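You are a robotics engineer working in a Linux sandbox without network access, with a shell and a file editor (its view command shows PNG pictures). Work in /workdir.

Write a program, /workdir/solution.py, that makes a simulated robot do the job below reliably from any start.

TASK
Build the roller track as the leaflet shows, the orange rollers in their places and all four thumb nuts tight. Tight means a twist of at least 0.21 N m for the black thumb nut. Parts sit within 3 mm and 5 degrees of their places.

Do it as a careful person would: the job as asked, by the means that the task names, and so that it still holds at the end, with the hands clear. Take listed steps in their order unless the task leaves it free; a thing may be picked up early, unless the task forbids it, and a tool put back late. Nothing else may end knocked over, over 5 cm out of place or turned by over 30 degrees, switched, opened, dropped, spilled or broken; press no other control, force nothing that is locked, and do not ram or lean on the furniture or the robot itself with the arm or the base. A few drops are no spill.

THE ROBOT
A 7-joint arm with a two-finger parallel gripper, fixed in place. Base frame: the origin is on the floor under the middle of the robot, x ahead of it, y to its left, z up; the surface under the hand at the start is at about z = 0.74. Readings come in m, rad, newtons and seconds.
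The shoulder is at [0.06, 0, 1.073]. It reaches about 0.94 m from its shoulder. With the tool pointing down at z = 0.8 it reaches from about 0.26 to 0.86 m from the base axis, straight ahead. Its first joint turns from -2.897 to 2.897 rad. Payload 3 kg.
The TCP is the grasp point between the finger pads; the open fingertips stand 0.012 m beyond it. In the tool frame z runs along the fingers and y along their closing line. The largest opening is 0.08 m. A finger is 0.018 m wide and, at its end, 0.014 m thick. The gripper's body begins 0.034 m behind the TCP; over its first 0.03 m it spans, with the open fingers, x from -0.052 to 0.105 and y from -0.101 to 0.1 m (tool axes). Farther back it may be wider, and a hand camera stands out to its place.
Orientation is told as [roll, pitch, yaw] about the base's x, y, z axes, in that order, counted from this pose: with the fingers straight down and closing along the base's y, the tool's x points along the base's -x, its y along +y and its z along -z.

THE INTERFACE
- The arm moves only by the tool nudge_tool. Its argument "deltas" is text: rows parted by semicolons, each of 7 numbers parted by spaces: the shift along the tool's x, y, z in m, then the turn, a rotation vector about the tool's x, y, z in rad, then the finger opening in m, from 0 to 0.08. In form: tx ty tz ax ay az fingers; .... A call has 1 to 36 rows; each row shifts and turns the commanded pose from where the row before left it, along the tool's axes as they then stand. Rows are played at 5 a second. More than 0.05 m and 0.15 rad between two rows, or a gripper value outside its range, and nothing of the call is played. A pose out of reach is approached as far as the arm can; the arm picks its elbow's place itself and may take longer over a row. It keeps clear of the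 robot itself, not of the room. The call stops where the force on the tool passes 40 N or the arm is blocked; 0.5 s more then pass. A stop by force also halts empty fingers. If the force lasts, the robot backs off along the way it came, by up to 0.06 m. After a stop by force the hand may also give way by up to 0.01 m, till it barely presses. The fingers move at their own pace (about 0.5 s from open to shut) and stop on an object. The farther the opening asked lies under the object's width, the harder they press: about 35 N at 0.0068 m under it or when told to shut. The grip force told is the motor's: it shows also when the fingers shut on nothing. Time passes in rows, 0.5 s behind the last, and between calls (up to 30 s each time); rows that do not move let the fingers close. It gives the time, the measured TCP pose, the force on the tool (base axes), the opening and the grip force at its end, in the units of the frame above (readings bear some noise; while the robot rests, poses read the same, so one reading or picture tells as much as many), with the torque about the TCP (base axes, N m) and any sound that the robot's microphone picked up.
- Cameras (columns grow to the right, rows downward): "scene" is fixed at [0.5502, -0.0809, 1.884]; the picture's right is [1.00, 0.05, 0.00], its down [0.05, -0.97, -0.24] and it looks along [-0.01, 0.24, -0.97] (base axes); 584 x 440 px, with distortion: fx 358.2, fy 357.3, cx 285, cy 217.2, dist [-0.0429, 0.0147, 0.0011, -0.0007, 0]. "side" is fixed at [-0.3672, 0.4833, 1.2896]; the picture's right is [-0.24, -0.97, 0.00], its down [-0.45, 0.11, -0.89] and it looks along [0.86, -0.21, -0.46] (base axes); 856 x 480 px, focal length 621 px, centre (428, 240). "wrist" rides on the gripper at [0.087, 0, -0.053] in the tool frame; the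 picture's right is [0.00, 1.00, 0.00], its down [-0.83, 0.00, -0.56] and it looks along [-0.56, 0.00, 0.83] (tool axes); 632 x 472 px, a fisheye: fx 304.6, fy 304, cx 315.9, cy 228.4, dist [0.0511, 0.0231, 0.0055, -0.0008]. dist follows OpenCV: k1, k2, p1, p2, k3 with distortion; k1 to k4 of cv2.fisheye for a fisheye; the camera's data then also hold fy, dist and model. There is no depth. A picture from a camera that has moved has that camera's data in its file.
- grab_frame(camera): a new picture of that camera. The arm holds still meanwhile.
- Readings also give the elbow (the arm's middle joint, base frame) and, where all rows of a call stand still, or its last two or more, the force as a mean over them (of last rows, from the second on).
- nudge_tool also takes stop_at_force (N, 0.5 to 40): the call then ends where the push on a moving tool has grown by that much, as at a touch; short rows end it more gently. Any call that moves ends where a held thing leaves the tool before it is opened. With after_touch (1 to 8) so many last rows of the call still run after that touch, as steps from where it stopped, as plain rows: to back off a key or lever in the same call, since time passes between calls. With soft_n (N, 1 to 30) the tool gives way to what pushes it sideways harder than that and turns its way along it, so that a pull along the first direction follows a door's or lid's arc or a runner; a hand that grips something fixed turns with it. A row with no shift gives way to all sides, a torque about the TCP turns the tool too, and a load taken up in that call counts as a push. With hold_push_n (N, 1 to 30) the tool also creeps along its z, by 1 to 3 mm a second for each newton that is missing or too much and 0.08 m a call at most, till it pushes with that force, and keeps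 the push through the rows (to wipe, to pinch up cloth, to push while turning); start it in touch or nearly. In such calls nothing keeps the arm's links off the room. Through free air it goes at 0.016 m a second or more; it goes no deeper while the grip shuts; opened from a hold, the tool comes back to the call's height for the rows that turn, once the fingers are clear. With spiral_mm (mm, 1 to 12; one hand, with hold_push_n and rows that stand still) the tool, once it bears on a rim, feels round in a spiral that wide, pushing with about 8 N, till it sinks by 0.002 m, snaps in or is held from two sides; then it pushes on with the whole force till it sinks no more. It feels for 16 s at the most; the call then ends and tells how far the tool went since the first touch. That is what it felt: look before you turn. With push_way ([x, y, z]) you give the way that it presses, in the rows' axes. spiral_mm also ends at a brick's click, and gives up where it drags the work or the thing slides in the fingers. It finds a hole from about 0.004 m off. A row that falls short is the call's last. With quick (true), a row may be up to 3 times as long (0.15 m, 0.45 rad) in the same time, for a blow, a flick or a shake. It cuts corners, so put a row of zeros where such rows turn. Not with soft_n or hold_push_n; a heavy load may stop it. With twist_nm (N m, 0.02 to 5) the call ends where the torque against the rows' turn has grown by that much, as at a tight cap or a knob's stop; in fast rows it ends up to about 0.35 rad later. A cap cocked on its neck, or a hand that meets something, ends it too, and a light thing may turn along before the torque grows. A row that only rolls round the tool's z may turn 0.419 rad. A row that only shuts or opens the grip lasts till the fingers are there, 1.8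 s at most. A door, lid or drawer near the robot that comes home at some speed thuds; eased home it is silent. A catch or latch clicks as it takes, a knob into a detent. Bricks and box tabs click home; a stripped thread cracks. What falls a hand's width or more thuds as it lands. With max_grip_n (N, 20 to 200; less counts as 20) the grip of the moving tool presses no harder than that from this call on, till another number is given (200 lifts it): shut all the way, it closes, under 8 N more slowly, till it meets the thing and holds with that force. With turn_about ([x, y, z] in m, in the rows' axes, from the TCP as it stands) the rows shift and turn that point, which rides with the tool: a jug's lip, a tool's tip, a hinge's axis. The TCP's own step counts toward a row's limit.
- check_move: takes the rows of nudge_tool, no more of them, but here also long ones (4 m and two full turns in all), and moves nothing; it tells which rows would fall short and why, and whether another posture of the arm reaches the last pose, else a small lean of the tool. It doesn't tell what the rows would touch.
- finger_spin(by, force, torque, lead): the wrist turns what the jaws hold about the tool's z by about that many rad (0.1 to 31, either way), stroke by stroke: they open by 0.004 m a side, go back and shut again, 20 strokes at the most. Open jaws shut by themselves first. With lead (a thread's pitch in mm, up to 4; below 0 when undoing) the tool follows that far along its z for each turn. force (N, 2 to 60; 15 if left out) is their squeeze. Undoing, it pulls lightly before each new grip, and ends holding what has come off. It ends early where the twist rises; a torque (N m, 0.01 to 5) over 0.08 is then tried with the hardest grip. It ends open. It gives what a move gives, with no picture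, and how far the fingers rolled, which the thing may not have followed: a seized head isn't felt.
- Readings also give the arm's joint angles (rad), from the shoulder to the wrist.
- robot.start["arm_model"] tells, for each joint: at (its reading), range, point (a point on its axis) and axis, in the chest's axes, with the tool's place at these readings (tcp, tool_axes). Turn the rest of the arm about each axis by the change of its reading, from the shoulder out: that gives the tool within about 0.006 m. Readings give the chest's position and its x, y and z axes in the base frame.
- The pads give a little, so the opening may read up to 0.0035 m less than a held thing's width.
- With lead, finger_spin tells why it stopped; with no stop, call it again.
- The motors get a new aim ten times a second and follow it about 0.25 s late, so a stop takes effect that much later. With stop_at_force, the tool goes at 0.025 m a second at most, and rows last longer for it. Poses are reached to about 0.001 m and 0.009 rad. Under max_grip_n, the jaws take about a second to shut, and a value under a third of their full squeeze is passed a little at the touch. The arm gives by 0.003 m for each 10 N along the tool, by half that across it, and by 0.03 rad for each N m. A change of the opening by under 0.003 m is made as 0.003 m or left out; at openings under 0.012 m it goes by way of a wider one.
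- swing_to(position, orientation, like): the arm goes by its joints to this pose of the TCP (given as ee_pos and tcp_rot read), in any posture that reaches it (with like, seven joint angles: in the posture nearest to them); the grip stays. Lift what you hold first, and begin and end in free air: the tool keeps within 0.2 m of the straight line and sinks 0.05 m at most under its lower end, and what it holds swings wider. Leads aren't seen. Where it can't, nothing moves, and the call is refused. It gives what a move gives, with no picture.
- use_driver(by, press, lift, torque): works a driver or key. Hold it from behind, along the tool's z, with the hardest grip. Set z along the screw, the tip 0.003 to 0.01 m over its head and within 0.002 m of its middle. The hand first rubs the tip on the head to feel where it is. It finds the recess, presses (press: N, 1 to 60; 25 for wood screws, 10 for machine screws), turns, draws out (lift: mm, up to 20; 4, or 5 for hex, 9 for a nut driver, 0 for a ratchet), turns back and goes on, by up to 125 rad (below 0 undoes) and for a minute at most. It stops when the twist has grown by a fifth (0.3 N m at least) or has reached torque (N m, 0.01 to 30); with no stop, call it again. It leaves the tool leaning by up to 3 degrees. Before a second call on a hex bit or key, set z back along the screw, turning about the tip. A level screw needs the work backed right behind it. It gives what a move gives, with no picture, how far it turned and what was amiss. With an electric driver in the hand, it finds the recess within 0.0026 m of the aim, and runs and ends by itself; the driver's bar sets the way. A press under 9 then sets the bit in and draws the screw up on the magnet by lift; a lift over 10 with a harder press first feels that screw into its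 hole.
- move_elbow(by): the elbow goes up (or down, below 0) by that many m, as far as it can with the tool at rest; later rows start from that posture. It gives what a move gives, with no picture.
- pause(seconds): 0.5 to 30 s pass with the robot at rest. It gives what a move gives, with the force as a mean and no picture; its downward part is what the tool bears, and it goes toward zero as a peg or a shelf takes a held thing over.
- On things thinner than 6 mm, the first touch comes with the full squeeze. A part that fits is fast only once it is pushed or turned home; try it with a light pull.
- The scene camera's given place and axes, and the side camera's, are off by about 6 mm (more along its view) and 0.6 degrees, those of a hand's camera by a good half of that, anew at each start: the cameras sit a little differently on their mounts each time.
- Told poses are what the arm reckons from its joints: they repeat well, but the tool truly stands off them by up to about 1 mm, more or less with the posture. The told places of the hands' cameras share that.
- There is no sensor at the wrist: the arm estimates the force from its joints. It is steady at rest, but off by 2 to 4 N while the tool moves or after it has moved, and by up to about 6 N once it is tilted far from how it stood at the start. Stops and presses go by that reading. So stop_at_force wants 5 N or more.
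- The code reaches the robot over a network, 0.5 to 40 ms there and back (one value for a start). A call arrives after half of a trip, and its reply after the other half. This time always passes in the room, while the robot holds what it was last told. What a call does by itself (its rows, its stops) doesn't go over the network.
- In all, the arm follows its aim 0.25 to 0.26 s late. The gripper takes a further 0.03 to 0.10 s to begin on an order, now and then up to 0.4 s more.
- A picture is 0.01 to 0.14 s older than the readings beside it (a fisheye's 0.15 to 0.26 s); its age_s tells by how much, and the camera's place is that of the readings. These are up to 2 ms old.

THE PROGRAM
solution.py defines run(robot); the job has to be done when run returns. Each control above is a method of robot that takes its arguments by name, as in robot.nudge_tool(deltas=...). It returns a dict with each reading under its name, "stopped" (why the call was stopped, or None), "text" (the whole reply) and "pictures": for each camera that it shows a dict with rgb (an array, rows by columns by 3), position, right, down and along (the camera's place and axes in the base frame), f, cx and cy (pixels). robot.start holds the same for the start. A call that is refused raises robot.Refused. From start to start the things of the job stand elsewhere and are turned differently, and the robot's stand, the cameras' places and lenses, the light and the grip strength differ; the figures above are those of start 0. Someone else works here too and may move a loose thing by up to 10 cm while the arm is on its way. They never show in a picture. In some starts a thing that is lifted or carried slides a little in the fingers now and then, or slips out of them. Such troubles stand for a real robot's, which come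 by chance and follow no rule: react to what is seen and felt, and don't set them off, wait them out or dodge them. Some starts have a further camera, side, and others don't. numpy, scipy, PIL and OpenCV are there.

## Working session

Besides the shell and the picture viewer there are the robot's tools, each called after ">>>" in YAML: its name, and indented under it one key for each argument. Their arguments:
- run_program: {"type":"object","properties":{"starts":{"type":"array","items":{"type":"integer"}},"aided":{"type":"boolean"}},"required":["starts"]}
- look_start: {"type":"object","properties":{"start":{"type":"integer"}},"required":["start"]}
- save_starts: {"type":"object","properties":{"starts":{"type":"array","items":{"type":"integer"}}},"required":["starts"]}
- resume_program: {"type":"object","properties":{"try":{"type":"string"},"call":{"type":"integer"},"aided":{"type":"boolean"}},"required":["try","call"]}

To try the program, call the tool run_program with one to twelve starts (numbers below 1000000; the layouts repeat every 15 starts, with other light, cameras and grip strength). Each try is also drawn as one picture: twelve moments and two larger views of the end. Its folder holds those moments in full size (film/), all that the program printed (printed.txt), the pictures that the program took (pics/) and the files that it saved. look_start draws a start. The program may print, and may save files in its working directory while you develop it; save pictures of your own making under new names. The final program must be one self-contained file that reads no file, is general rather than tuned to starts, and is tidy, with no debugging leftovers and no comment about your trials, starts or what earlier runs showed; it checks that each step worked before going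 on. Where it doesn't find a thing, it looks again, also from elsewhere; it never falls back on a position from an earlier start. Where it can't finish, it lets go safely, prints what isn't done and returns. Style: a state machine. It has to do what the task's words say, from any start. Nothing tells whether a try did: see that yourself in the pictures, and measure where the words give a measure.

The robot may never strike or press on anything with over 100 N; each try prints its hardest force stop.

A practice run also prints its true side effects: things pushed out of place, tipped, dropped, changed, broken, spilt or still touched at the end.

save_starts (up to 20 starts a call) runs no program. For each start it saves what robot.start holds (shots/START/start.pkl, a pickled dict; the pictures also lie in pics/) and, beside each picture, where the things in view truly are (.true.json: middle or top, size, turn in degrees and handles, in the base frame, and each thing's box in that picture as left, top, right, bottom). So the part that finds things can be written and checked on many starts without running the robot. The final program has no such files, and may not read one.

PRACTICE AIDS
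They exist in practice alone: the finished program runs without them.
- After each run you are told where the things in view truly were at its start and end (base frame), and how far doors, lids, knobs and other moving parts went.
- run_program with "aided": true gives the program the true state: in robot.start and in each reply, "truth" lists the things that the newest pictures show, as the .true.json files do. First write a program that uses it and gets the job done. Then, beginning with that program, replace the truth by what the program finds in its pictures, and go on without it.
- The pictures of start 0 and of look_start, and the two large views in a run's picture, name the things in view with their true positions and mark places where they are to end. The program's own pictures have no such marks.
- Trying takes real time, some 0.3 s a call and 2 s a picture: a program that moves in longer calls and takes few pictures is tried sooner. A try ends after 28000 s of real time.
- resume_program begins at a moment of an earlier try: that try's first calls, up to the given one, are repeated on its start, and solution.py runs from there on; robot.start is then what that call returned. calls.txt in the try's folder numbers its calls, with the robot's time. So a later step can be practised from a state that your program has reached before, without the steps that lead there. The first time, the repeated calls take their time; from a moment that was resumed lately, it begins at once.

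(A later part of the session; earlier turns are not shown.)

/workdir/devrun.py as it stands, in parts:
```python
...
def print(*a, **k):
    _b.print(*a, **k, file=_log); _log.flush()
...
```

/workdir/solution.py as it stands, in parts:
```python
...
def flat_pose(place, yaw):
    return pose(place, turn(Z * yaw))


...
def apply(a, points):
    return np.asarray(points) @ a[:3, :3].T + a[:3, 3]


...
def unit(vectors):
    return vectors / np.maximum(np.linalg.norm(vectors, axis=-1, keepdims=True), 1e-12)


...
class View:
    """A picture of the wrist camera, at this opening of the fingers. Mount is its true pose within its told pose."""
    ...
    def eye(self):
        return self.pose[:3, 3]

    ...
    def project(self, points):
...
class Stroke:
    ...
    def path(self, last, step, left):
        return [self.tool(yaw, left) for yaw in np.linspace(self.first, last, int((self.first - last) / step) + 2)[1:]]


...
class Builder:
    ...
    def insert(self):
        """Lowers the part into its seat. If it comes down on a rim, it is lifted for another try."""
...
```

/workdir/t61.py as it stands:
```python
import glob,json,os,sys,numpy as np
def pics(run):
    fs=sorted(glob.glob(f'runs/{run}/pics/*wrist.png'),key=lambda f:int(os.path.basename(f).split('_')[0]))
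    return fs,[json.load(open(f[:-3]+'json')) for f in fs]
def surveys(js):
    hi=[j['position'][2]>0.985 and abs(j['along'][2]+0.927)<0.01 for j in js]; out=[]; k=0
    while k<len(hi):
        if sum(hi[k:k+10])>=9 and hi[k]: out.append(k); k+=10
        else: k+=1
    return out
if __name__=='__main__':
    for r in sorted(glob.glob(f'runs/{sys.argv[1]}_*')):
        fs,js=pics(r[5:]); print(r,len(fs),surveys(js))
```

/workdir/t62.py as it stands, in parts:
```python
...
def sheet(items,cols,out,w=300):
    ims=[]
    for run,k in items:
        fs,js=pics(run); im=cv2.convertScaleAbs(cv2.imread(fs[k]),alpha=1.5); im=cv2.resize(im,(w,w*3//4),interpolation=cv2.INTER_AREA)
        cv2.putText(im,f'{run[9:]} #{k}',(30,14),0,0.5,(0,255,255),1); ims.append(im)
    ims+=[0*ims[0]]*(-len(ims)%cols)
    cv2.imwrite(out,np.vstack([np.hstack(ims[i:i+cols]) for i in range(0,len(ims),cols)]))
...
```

```bash
cd /workdir && cat > t63.py <<'E'
import sys,io,contextlib,cv2,numpy as np
from t61 import *
import solution as S
def nuts(run,frames,out):
    tiles=[]
    for s,(c,u) in frames.items():
        fs,js=pics(f'{run}_start{s}'); F=S.flat_pose([c.real/1e3,c.imag/1e3,0.785],np.angle(u))
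        for st in S.STUDS:
            p=S.apply(F,st+S.Z*0.047)
            for f,j in list(zip(fs,js))[::-1]:
                d=p-j['position']
                if np.linalg.norm(d)<0.165 and S.unit(d)@j['along']>0.9: break
            im=cv2.imread(f); v=S.View(dict(j,rgb=im),np.eye(4),0.04); x,y=v.project(p[None])[0]
            t=cv2.getRectSubPix(im,(100,100),(float(x),float(y))); t=cv2.resize(t,(140,140),interpolation=cv2.INTER_CUBIC)[::-1,::-1]
            t=np.ascontiguousarray(np.clip(255*(t/np.percentile(t,98))**0.7,0,255).astype(np.uint8)); cv2.putText(t,str(s),(2,12),0,0.4,(255,255,255),1); tiles.append(t)
    cv2.imwrite(out,np.vstack([np.hstack(tiles[i:i+12]) for i in range(0,len(tiles),12)]))
if __name__=='__main__':
    with contextlib.redirect_stdout(io.StringIO()): from t60 import D
    fr={}
    for s,t in D.items():
        p=np.array(t.split(),float).reshape(-1,2)@[1,1j]; fr[s]=(p[0],p[1]-p[0])
    nuts('025',fr,'v/nuts.png')
E
python3 t63.py
```

```text
(no output)
```

View /workdir/v/nuts.png

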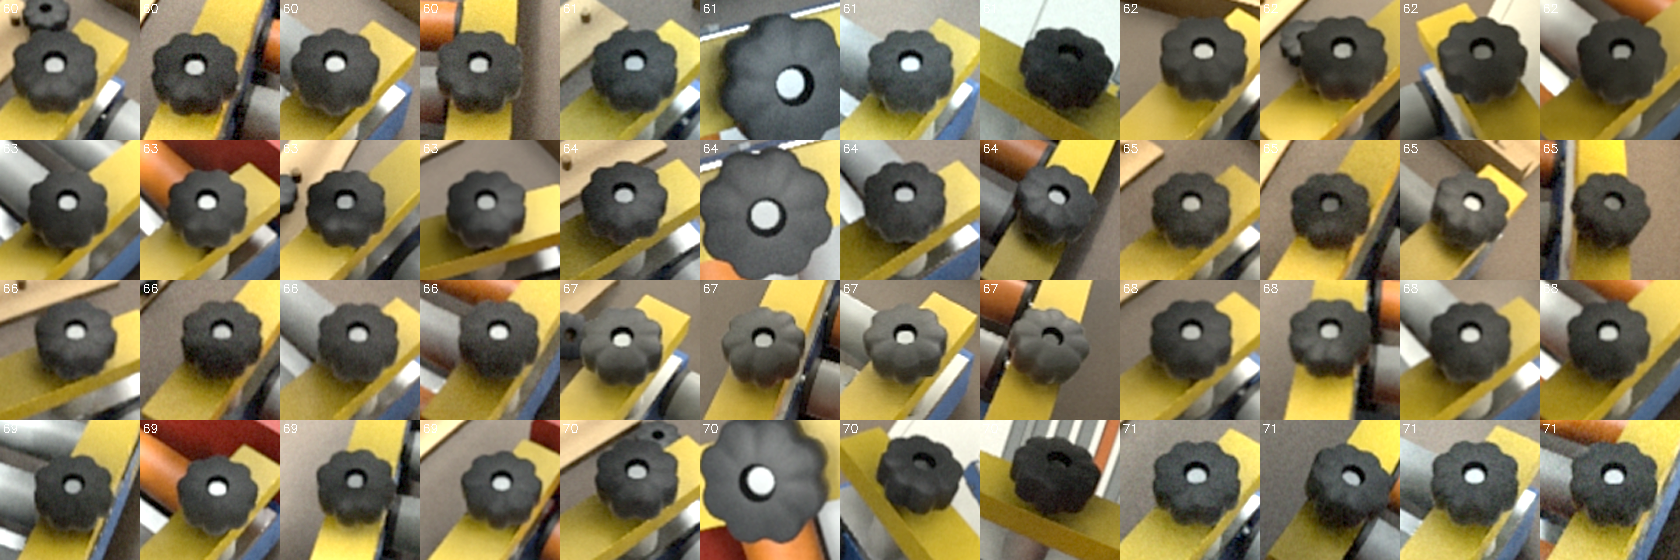

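>>> run_program:
  starts: [72,73,74]

```text
start 72: the program ran to its end; ended at 1355 s after 771 calls; force stops 0; side effects: none; picture: runs/026_start72/film.png
truly, at the start (base frame, m): track frame middle [0.529, 0.399, 0.789], turned 145.0 degrees; grey track roller middle [0.22, 0.563, 0.766], turned 57.0 degrees; grey track roller middle [0.269, 0.636, 0.766], turned 57.0 degrees; grey track roller middle [0.293, 0.673, 0.766], turned 57.0 degrees; grey track roller middle [0.342, 0.746, 0.766], turned 57.0 degrees; orange brake roller middle [0.245, 0.6, 0.766], turned 57.0 degrees; grey track roller middle [0.366, 0.783, 0.766], turned 57.0 degrees; orange brake roller middle [0.317, 0.71, 0.766], turned 57.0 degrees; axle keeper middle [0.641, 0.132, 0.757], turned 66.0 degrees; yellow guide rail middle [0.732, 0.092, 0.76], turned 66.0 degrees; axle keeper middle [0.686, 0.112, 0.757], turned 66.0 degrees; yellow guide rail middle [0.778, 0.072, 0.76], turned 66.0 degrees; red end stop middle [0.826, 0.05, 0.784], turned 66.0 degrees; white spacer middle [0.302, 0.252, 0.751], turned 2.0 degrees; white spacer middle [0.181, 0.466, 0.751], turned 20.0 degrees; white spacer middle [0.465, 0.091, 0.751], turned 12.0 degrees
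truly, at the end (base frame, m): track frame middle [0.529, 0.399, 0.789], turned 145.0 degrees; grey track roller middle [0.645, 0.319, 0.779], turned -35.0 degrees; grey track roller middle [0.608, 0.343, 0.779], turned -35.0 degrees; grey track roller middle [0.572, 0.368, 0.779], turned -35.0 degrees; grey track roller middle [0.464, 0.445, 0.779], turned -35.0 degrees; orange brake roller middle [0.428, 0.47, 0.779], turned -35.0 degrees; grey track roller middle [0.537, 0.394, 0.779], turned -35.0 degrees; orange brake roller middle [0.5, 0.419, 0.779], turned -35.0 degrees; axle keeper middle [0.595, 0.478, 0.788], turned 145.0 degrees; yellow guide rail middle [0.594, 0.477, 0.819], turned 145.0 degrees; axle keeper middle [0.478, 0.309, 0.788], turned 145.0 degrees; yellow guide rail middle [0.477, 0.309, 0.819], turned 145.0 degrees; red end stop middle [0.406, 0.483, 0.794], turned 55.0 degrees; white spacer middle [0.567, 0.246, 0.802], turned -3.0 degrees; white spacer middle [0.684, 0.415, 0.802], turned -30.0 degrees; white spacer middle [0.387, 0.371, 0.802], turned 53.0 degrees
The track is built, and its four thumb nuts are tight.

start 73: the program ran to its end; ended at 1405 s after 786 calls; force stops 0; side effects: none; picture: runs/026_start73/film.png
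truly, at the start (base frame, m): track frame middle [0.572, 0.368, 0.789], turned -40.0 degrees; grey track roller middle [0.185, 0.452, 0.766], turned 51.0 degrees; grey track roller middle [0.241, 0.52, 0.766], turned 51.0 degrees; grey track roller middle [0.269, 0.554, 0.766], turned 51.0 degrees; grey track roller middle [0.325, 0.622, 0.766], turned 51.0 degrees; orange brake roller middle [0.213, 0.486, 0.766], turned 51.0 degrees; grey track roller middle [0.353, 0.656, 0.766], turned 51.0 degrees; orange brake roller middle [0.297, 0.588, 0.766], turned 51.0 degrees; axle keeper middle [0.807, 0.204, 0.757], turned 30.0 degrees; yellow guide rail middle [0.856, 0.117, 0.76], turned 30.0 degrees; axle keeper middle [0.832, 0.161, 0.757], turned 30.0 degrees; yellow guide rail middle [0.881, 0.074, 0.76], turned 30.0 degrees; red end stop middle [0.908, 0.028, 0.784], turned 30.0 degrees; white spacer middle [0.111, 0.433, 0.751], turned -120.0 degrees; white spacer middle [0.516, 0.037, 0.751], turned -41.0 degrees; white spacer middle [0.274, 0.269, 0.751], turned 159.0 degrees
truly, at the end (base frame, m): track frame middle [0.572, 0.367, 0.789], turned -40.0 degrees; grey track roller middle [0.632, 0.318, 0.779], turned -40.0 degrees; grey track roller middle [0.464, 0.458, 0.779], turned -40.0 degrees; grey track roller middle [0.497, 0.43, 0.779], turned -40.0 degrees; grey track roller middle [0.532, 0.402, 0.779], turned -40.0 degrees; orange brake roller middle [0.599, 0.346, 0.779], turned -40.0 degrees; grey track roller middle [0.565, 0.374, 0.779], turned -40.0 degrees; orange brake roller middle [0.665, 0.288, 0.779], turned 140.0 degrees; axle keeper middle [0.499, 0.294, 0.788], turned 140.0 degrees; yellow guide rail middle [0.497, 0.294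, 0.819], turned 140.0 degrees; axle keeper middle [0.632, 0.452, 0.788], turned 140.0 degrees; yellow guide rail middle [0.632, 0.452, 0.819], turned 140.0 degrees; red end stop middle [0.685, 0.272, 0.794], turned 50.0 degrees; white spacer middle [0.715, 0.382, 0.802], turned -175.0 degrees; white spacer middle [0.414, 0.365, 0.802], turned -7.0 degrees; white spacer middle [0.583, 0.224, 0.802], turned 133.0 degrees
The track is built, and its four thumb nuts are tight.

start 74: the program ran to its end; ended at 1574 s after 879 calls; force stops 0; side effects: none; picture: runs/026_start74/film.png
truly, at the start (base frame, m): track frame middle [0.573, 0.361, 0.789], turned -50.0 degrees; grey track roller middle [0.154, 0.465, 0.766], turned 35.0 degrees; grey track roller middle [0.226, 0.516, 0.766], turned 35.0 degrees; grey track roller middle [0.262, 0.542, 0.766], turned 35.0 degrees; grey track roller middle [0.334, 0.593, 0.766], turned 35.0 degrees; orange brake roller middle [0.19, 0.491, 0.766], turned 35.0 degrees; grey track roller middle [0.37, 0.618, 0.766], turned 35.0 degrees; orange brake roller middle [0.298, 0.567, 0.766], turned 35.0 degrees; axle keeper middle [0.686, 0.128, 0.757], turned 45.0 degrees; yellow guide rail middle [0.756, 0.057, 0.76], turned 45.0 degrees; axle keeper middle [0.721, 0.092, 0.757], turned 45.0 degrees; yellow guide rail middle [0.792, 0.022, 0.76], turned 45.0 degrees; red end stop middle [0.829, -0.016, 0.784], turned 45.0 degrees; white spacer middle [0.5, 0.199, 0.751], turned -163.0 degrees; white spacer middle [0.291, 0.306, 0.759], turned -9.0 degrees; white spacer middle [0.538, 0.158, 0.751], turned 93.0 degrees
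truly, at the end (base frame, m): track frame middle [0.574, 0.36, 0.789], turned -50.0 degrees; grey track roller middle [0.568, 0.367, 0.779], turned -50.0 degrees; grey track roller middle [0.483, 0.468, 0.779], turned -50.0 degrees; grey track roller middle [0.624, 0.3, 0.779], turned 130.0 degrees; grey track roller middle [0.511, 0.434, 0.779], turned -50.0 degrees; orange brake roller middle [0.653, 0.266, 0.779], turned -50.0 degrees; grey track roller middle [0.54, 0.4, 0.779], turned -50.0 degrees; orange brake roller middle [0.597, 0.333, 0.779], turned -50.0 degrees; axle keeper middle [0.647, 0.432, 0.788], turned 130.0 degrees; yellow guide rail middle [0.647, 0.433, 0.819], turned 130.0 degrees; axle keeper middle [0.49, 0.301, 0.788], turned 130.0 degrees; yellow guide rail middle [0.49, 0.301, 0.819], turned 130.0 degrees; red end stop middle [0.669, 0.246, 0.794], turned 40.0 degrees; white spacer middle [0.559, 0.216, 0.802], turned -153.0 degrees; white spacer middle [0.576, 0.516, 0.802], turned -16.0 degrees; white spacer middle [0.717, 0.349, 0.802], turned 86.0 degrees
The track is built, and its four thumb nuts are tight.
```

```bash
cd /workdir; cat > t64.py <<'E'
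import numpy as np,t63
D={72:"529 399 406 483 595 478 478 309 594 477 477 309 428 470 500 419",73:"572 367 685 272 499 294 632 452 497 294 632 452 665 288 599 346",74:"574 360 669 246 647 432 490 301 647 433 490 301 653 266 597 333"}
fr={}
for s,t in D.items():
    p=np.array(t.split(),float).reshape(-1,2)@[1,1j]; fr[s]=(p[0],p[1]-p[0]); p=p[1:]-p[0]
    u=(p[1]-p[2]); u=u/abs(u)*1j; u*=np.sign((p[0]/u).real); q=p/u
    print(s,np.round(abs(q-np.array([149,*[-9+103j*np.sign(z.imag) for z in q[1:5]],123,35])),1))
t63.nuts('026',fr,'v/nuts.png')
E
python3 t64.py; python3 t61.py 026; cmp solution.py runs/026_start74/solution.py && cmp solution.py runs/025_start60/solution.py && echo same file; python3 - <<'E'
import sys,subprocess; sys.path.insert(0,'/workdir')
import cv2,numpy as np
from t61 import *; from t62 import sheet
items=[(f'026_start{s}',k-d) for s in (72,73,74) for k in surveys(pics(f'026_start{s}')[1])[1:] for d in (3,2,1)]
n=cv2.imread('v/nuts.png')
if items:
    sheet(items,6,'v/ev.png',280); n=np.vstack([n,cv2.imread('v/ev.png')])
cv2.imwrite('v/last.png',n)
E
```

```text
72 [1.  0.6 0.3 1.9 0.8 1.  0.2]
73 [1.4 0.2 0.7 1.8 0.7 1.1 1.6]
74 [0.6 1.  0.9 0.3 0.9 0.5 0.6]
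runs/026_start72 160 [1]
runs/026_start73 162 [1]
runs/026_start74 167 [1]
same file
```

View /workdir/v/last.png

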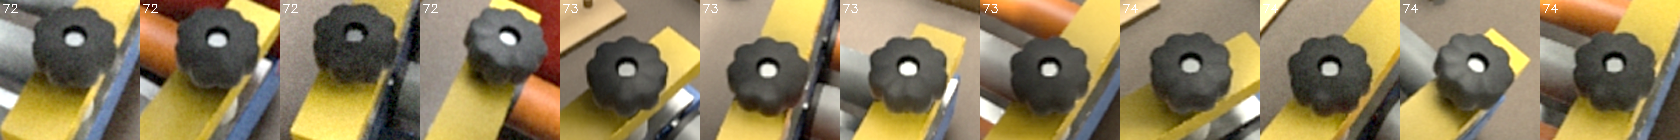

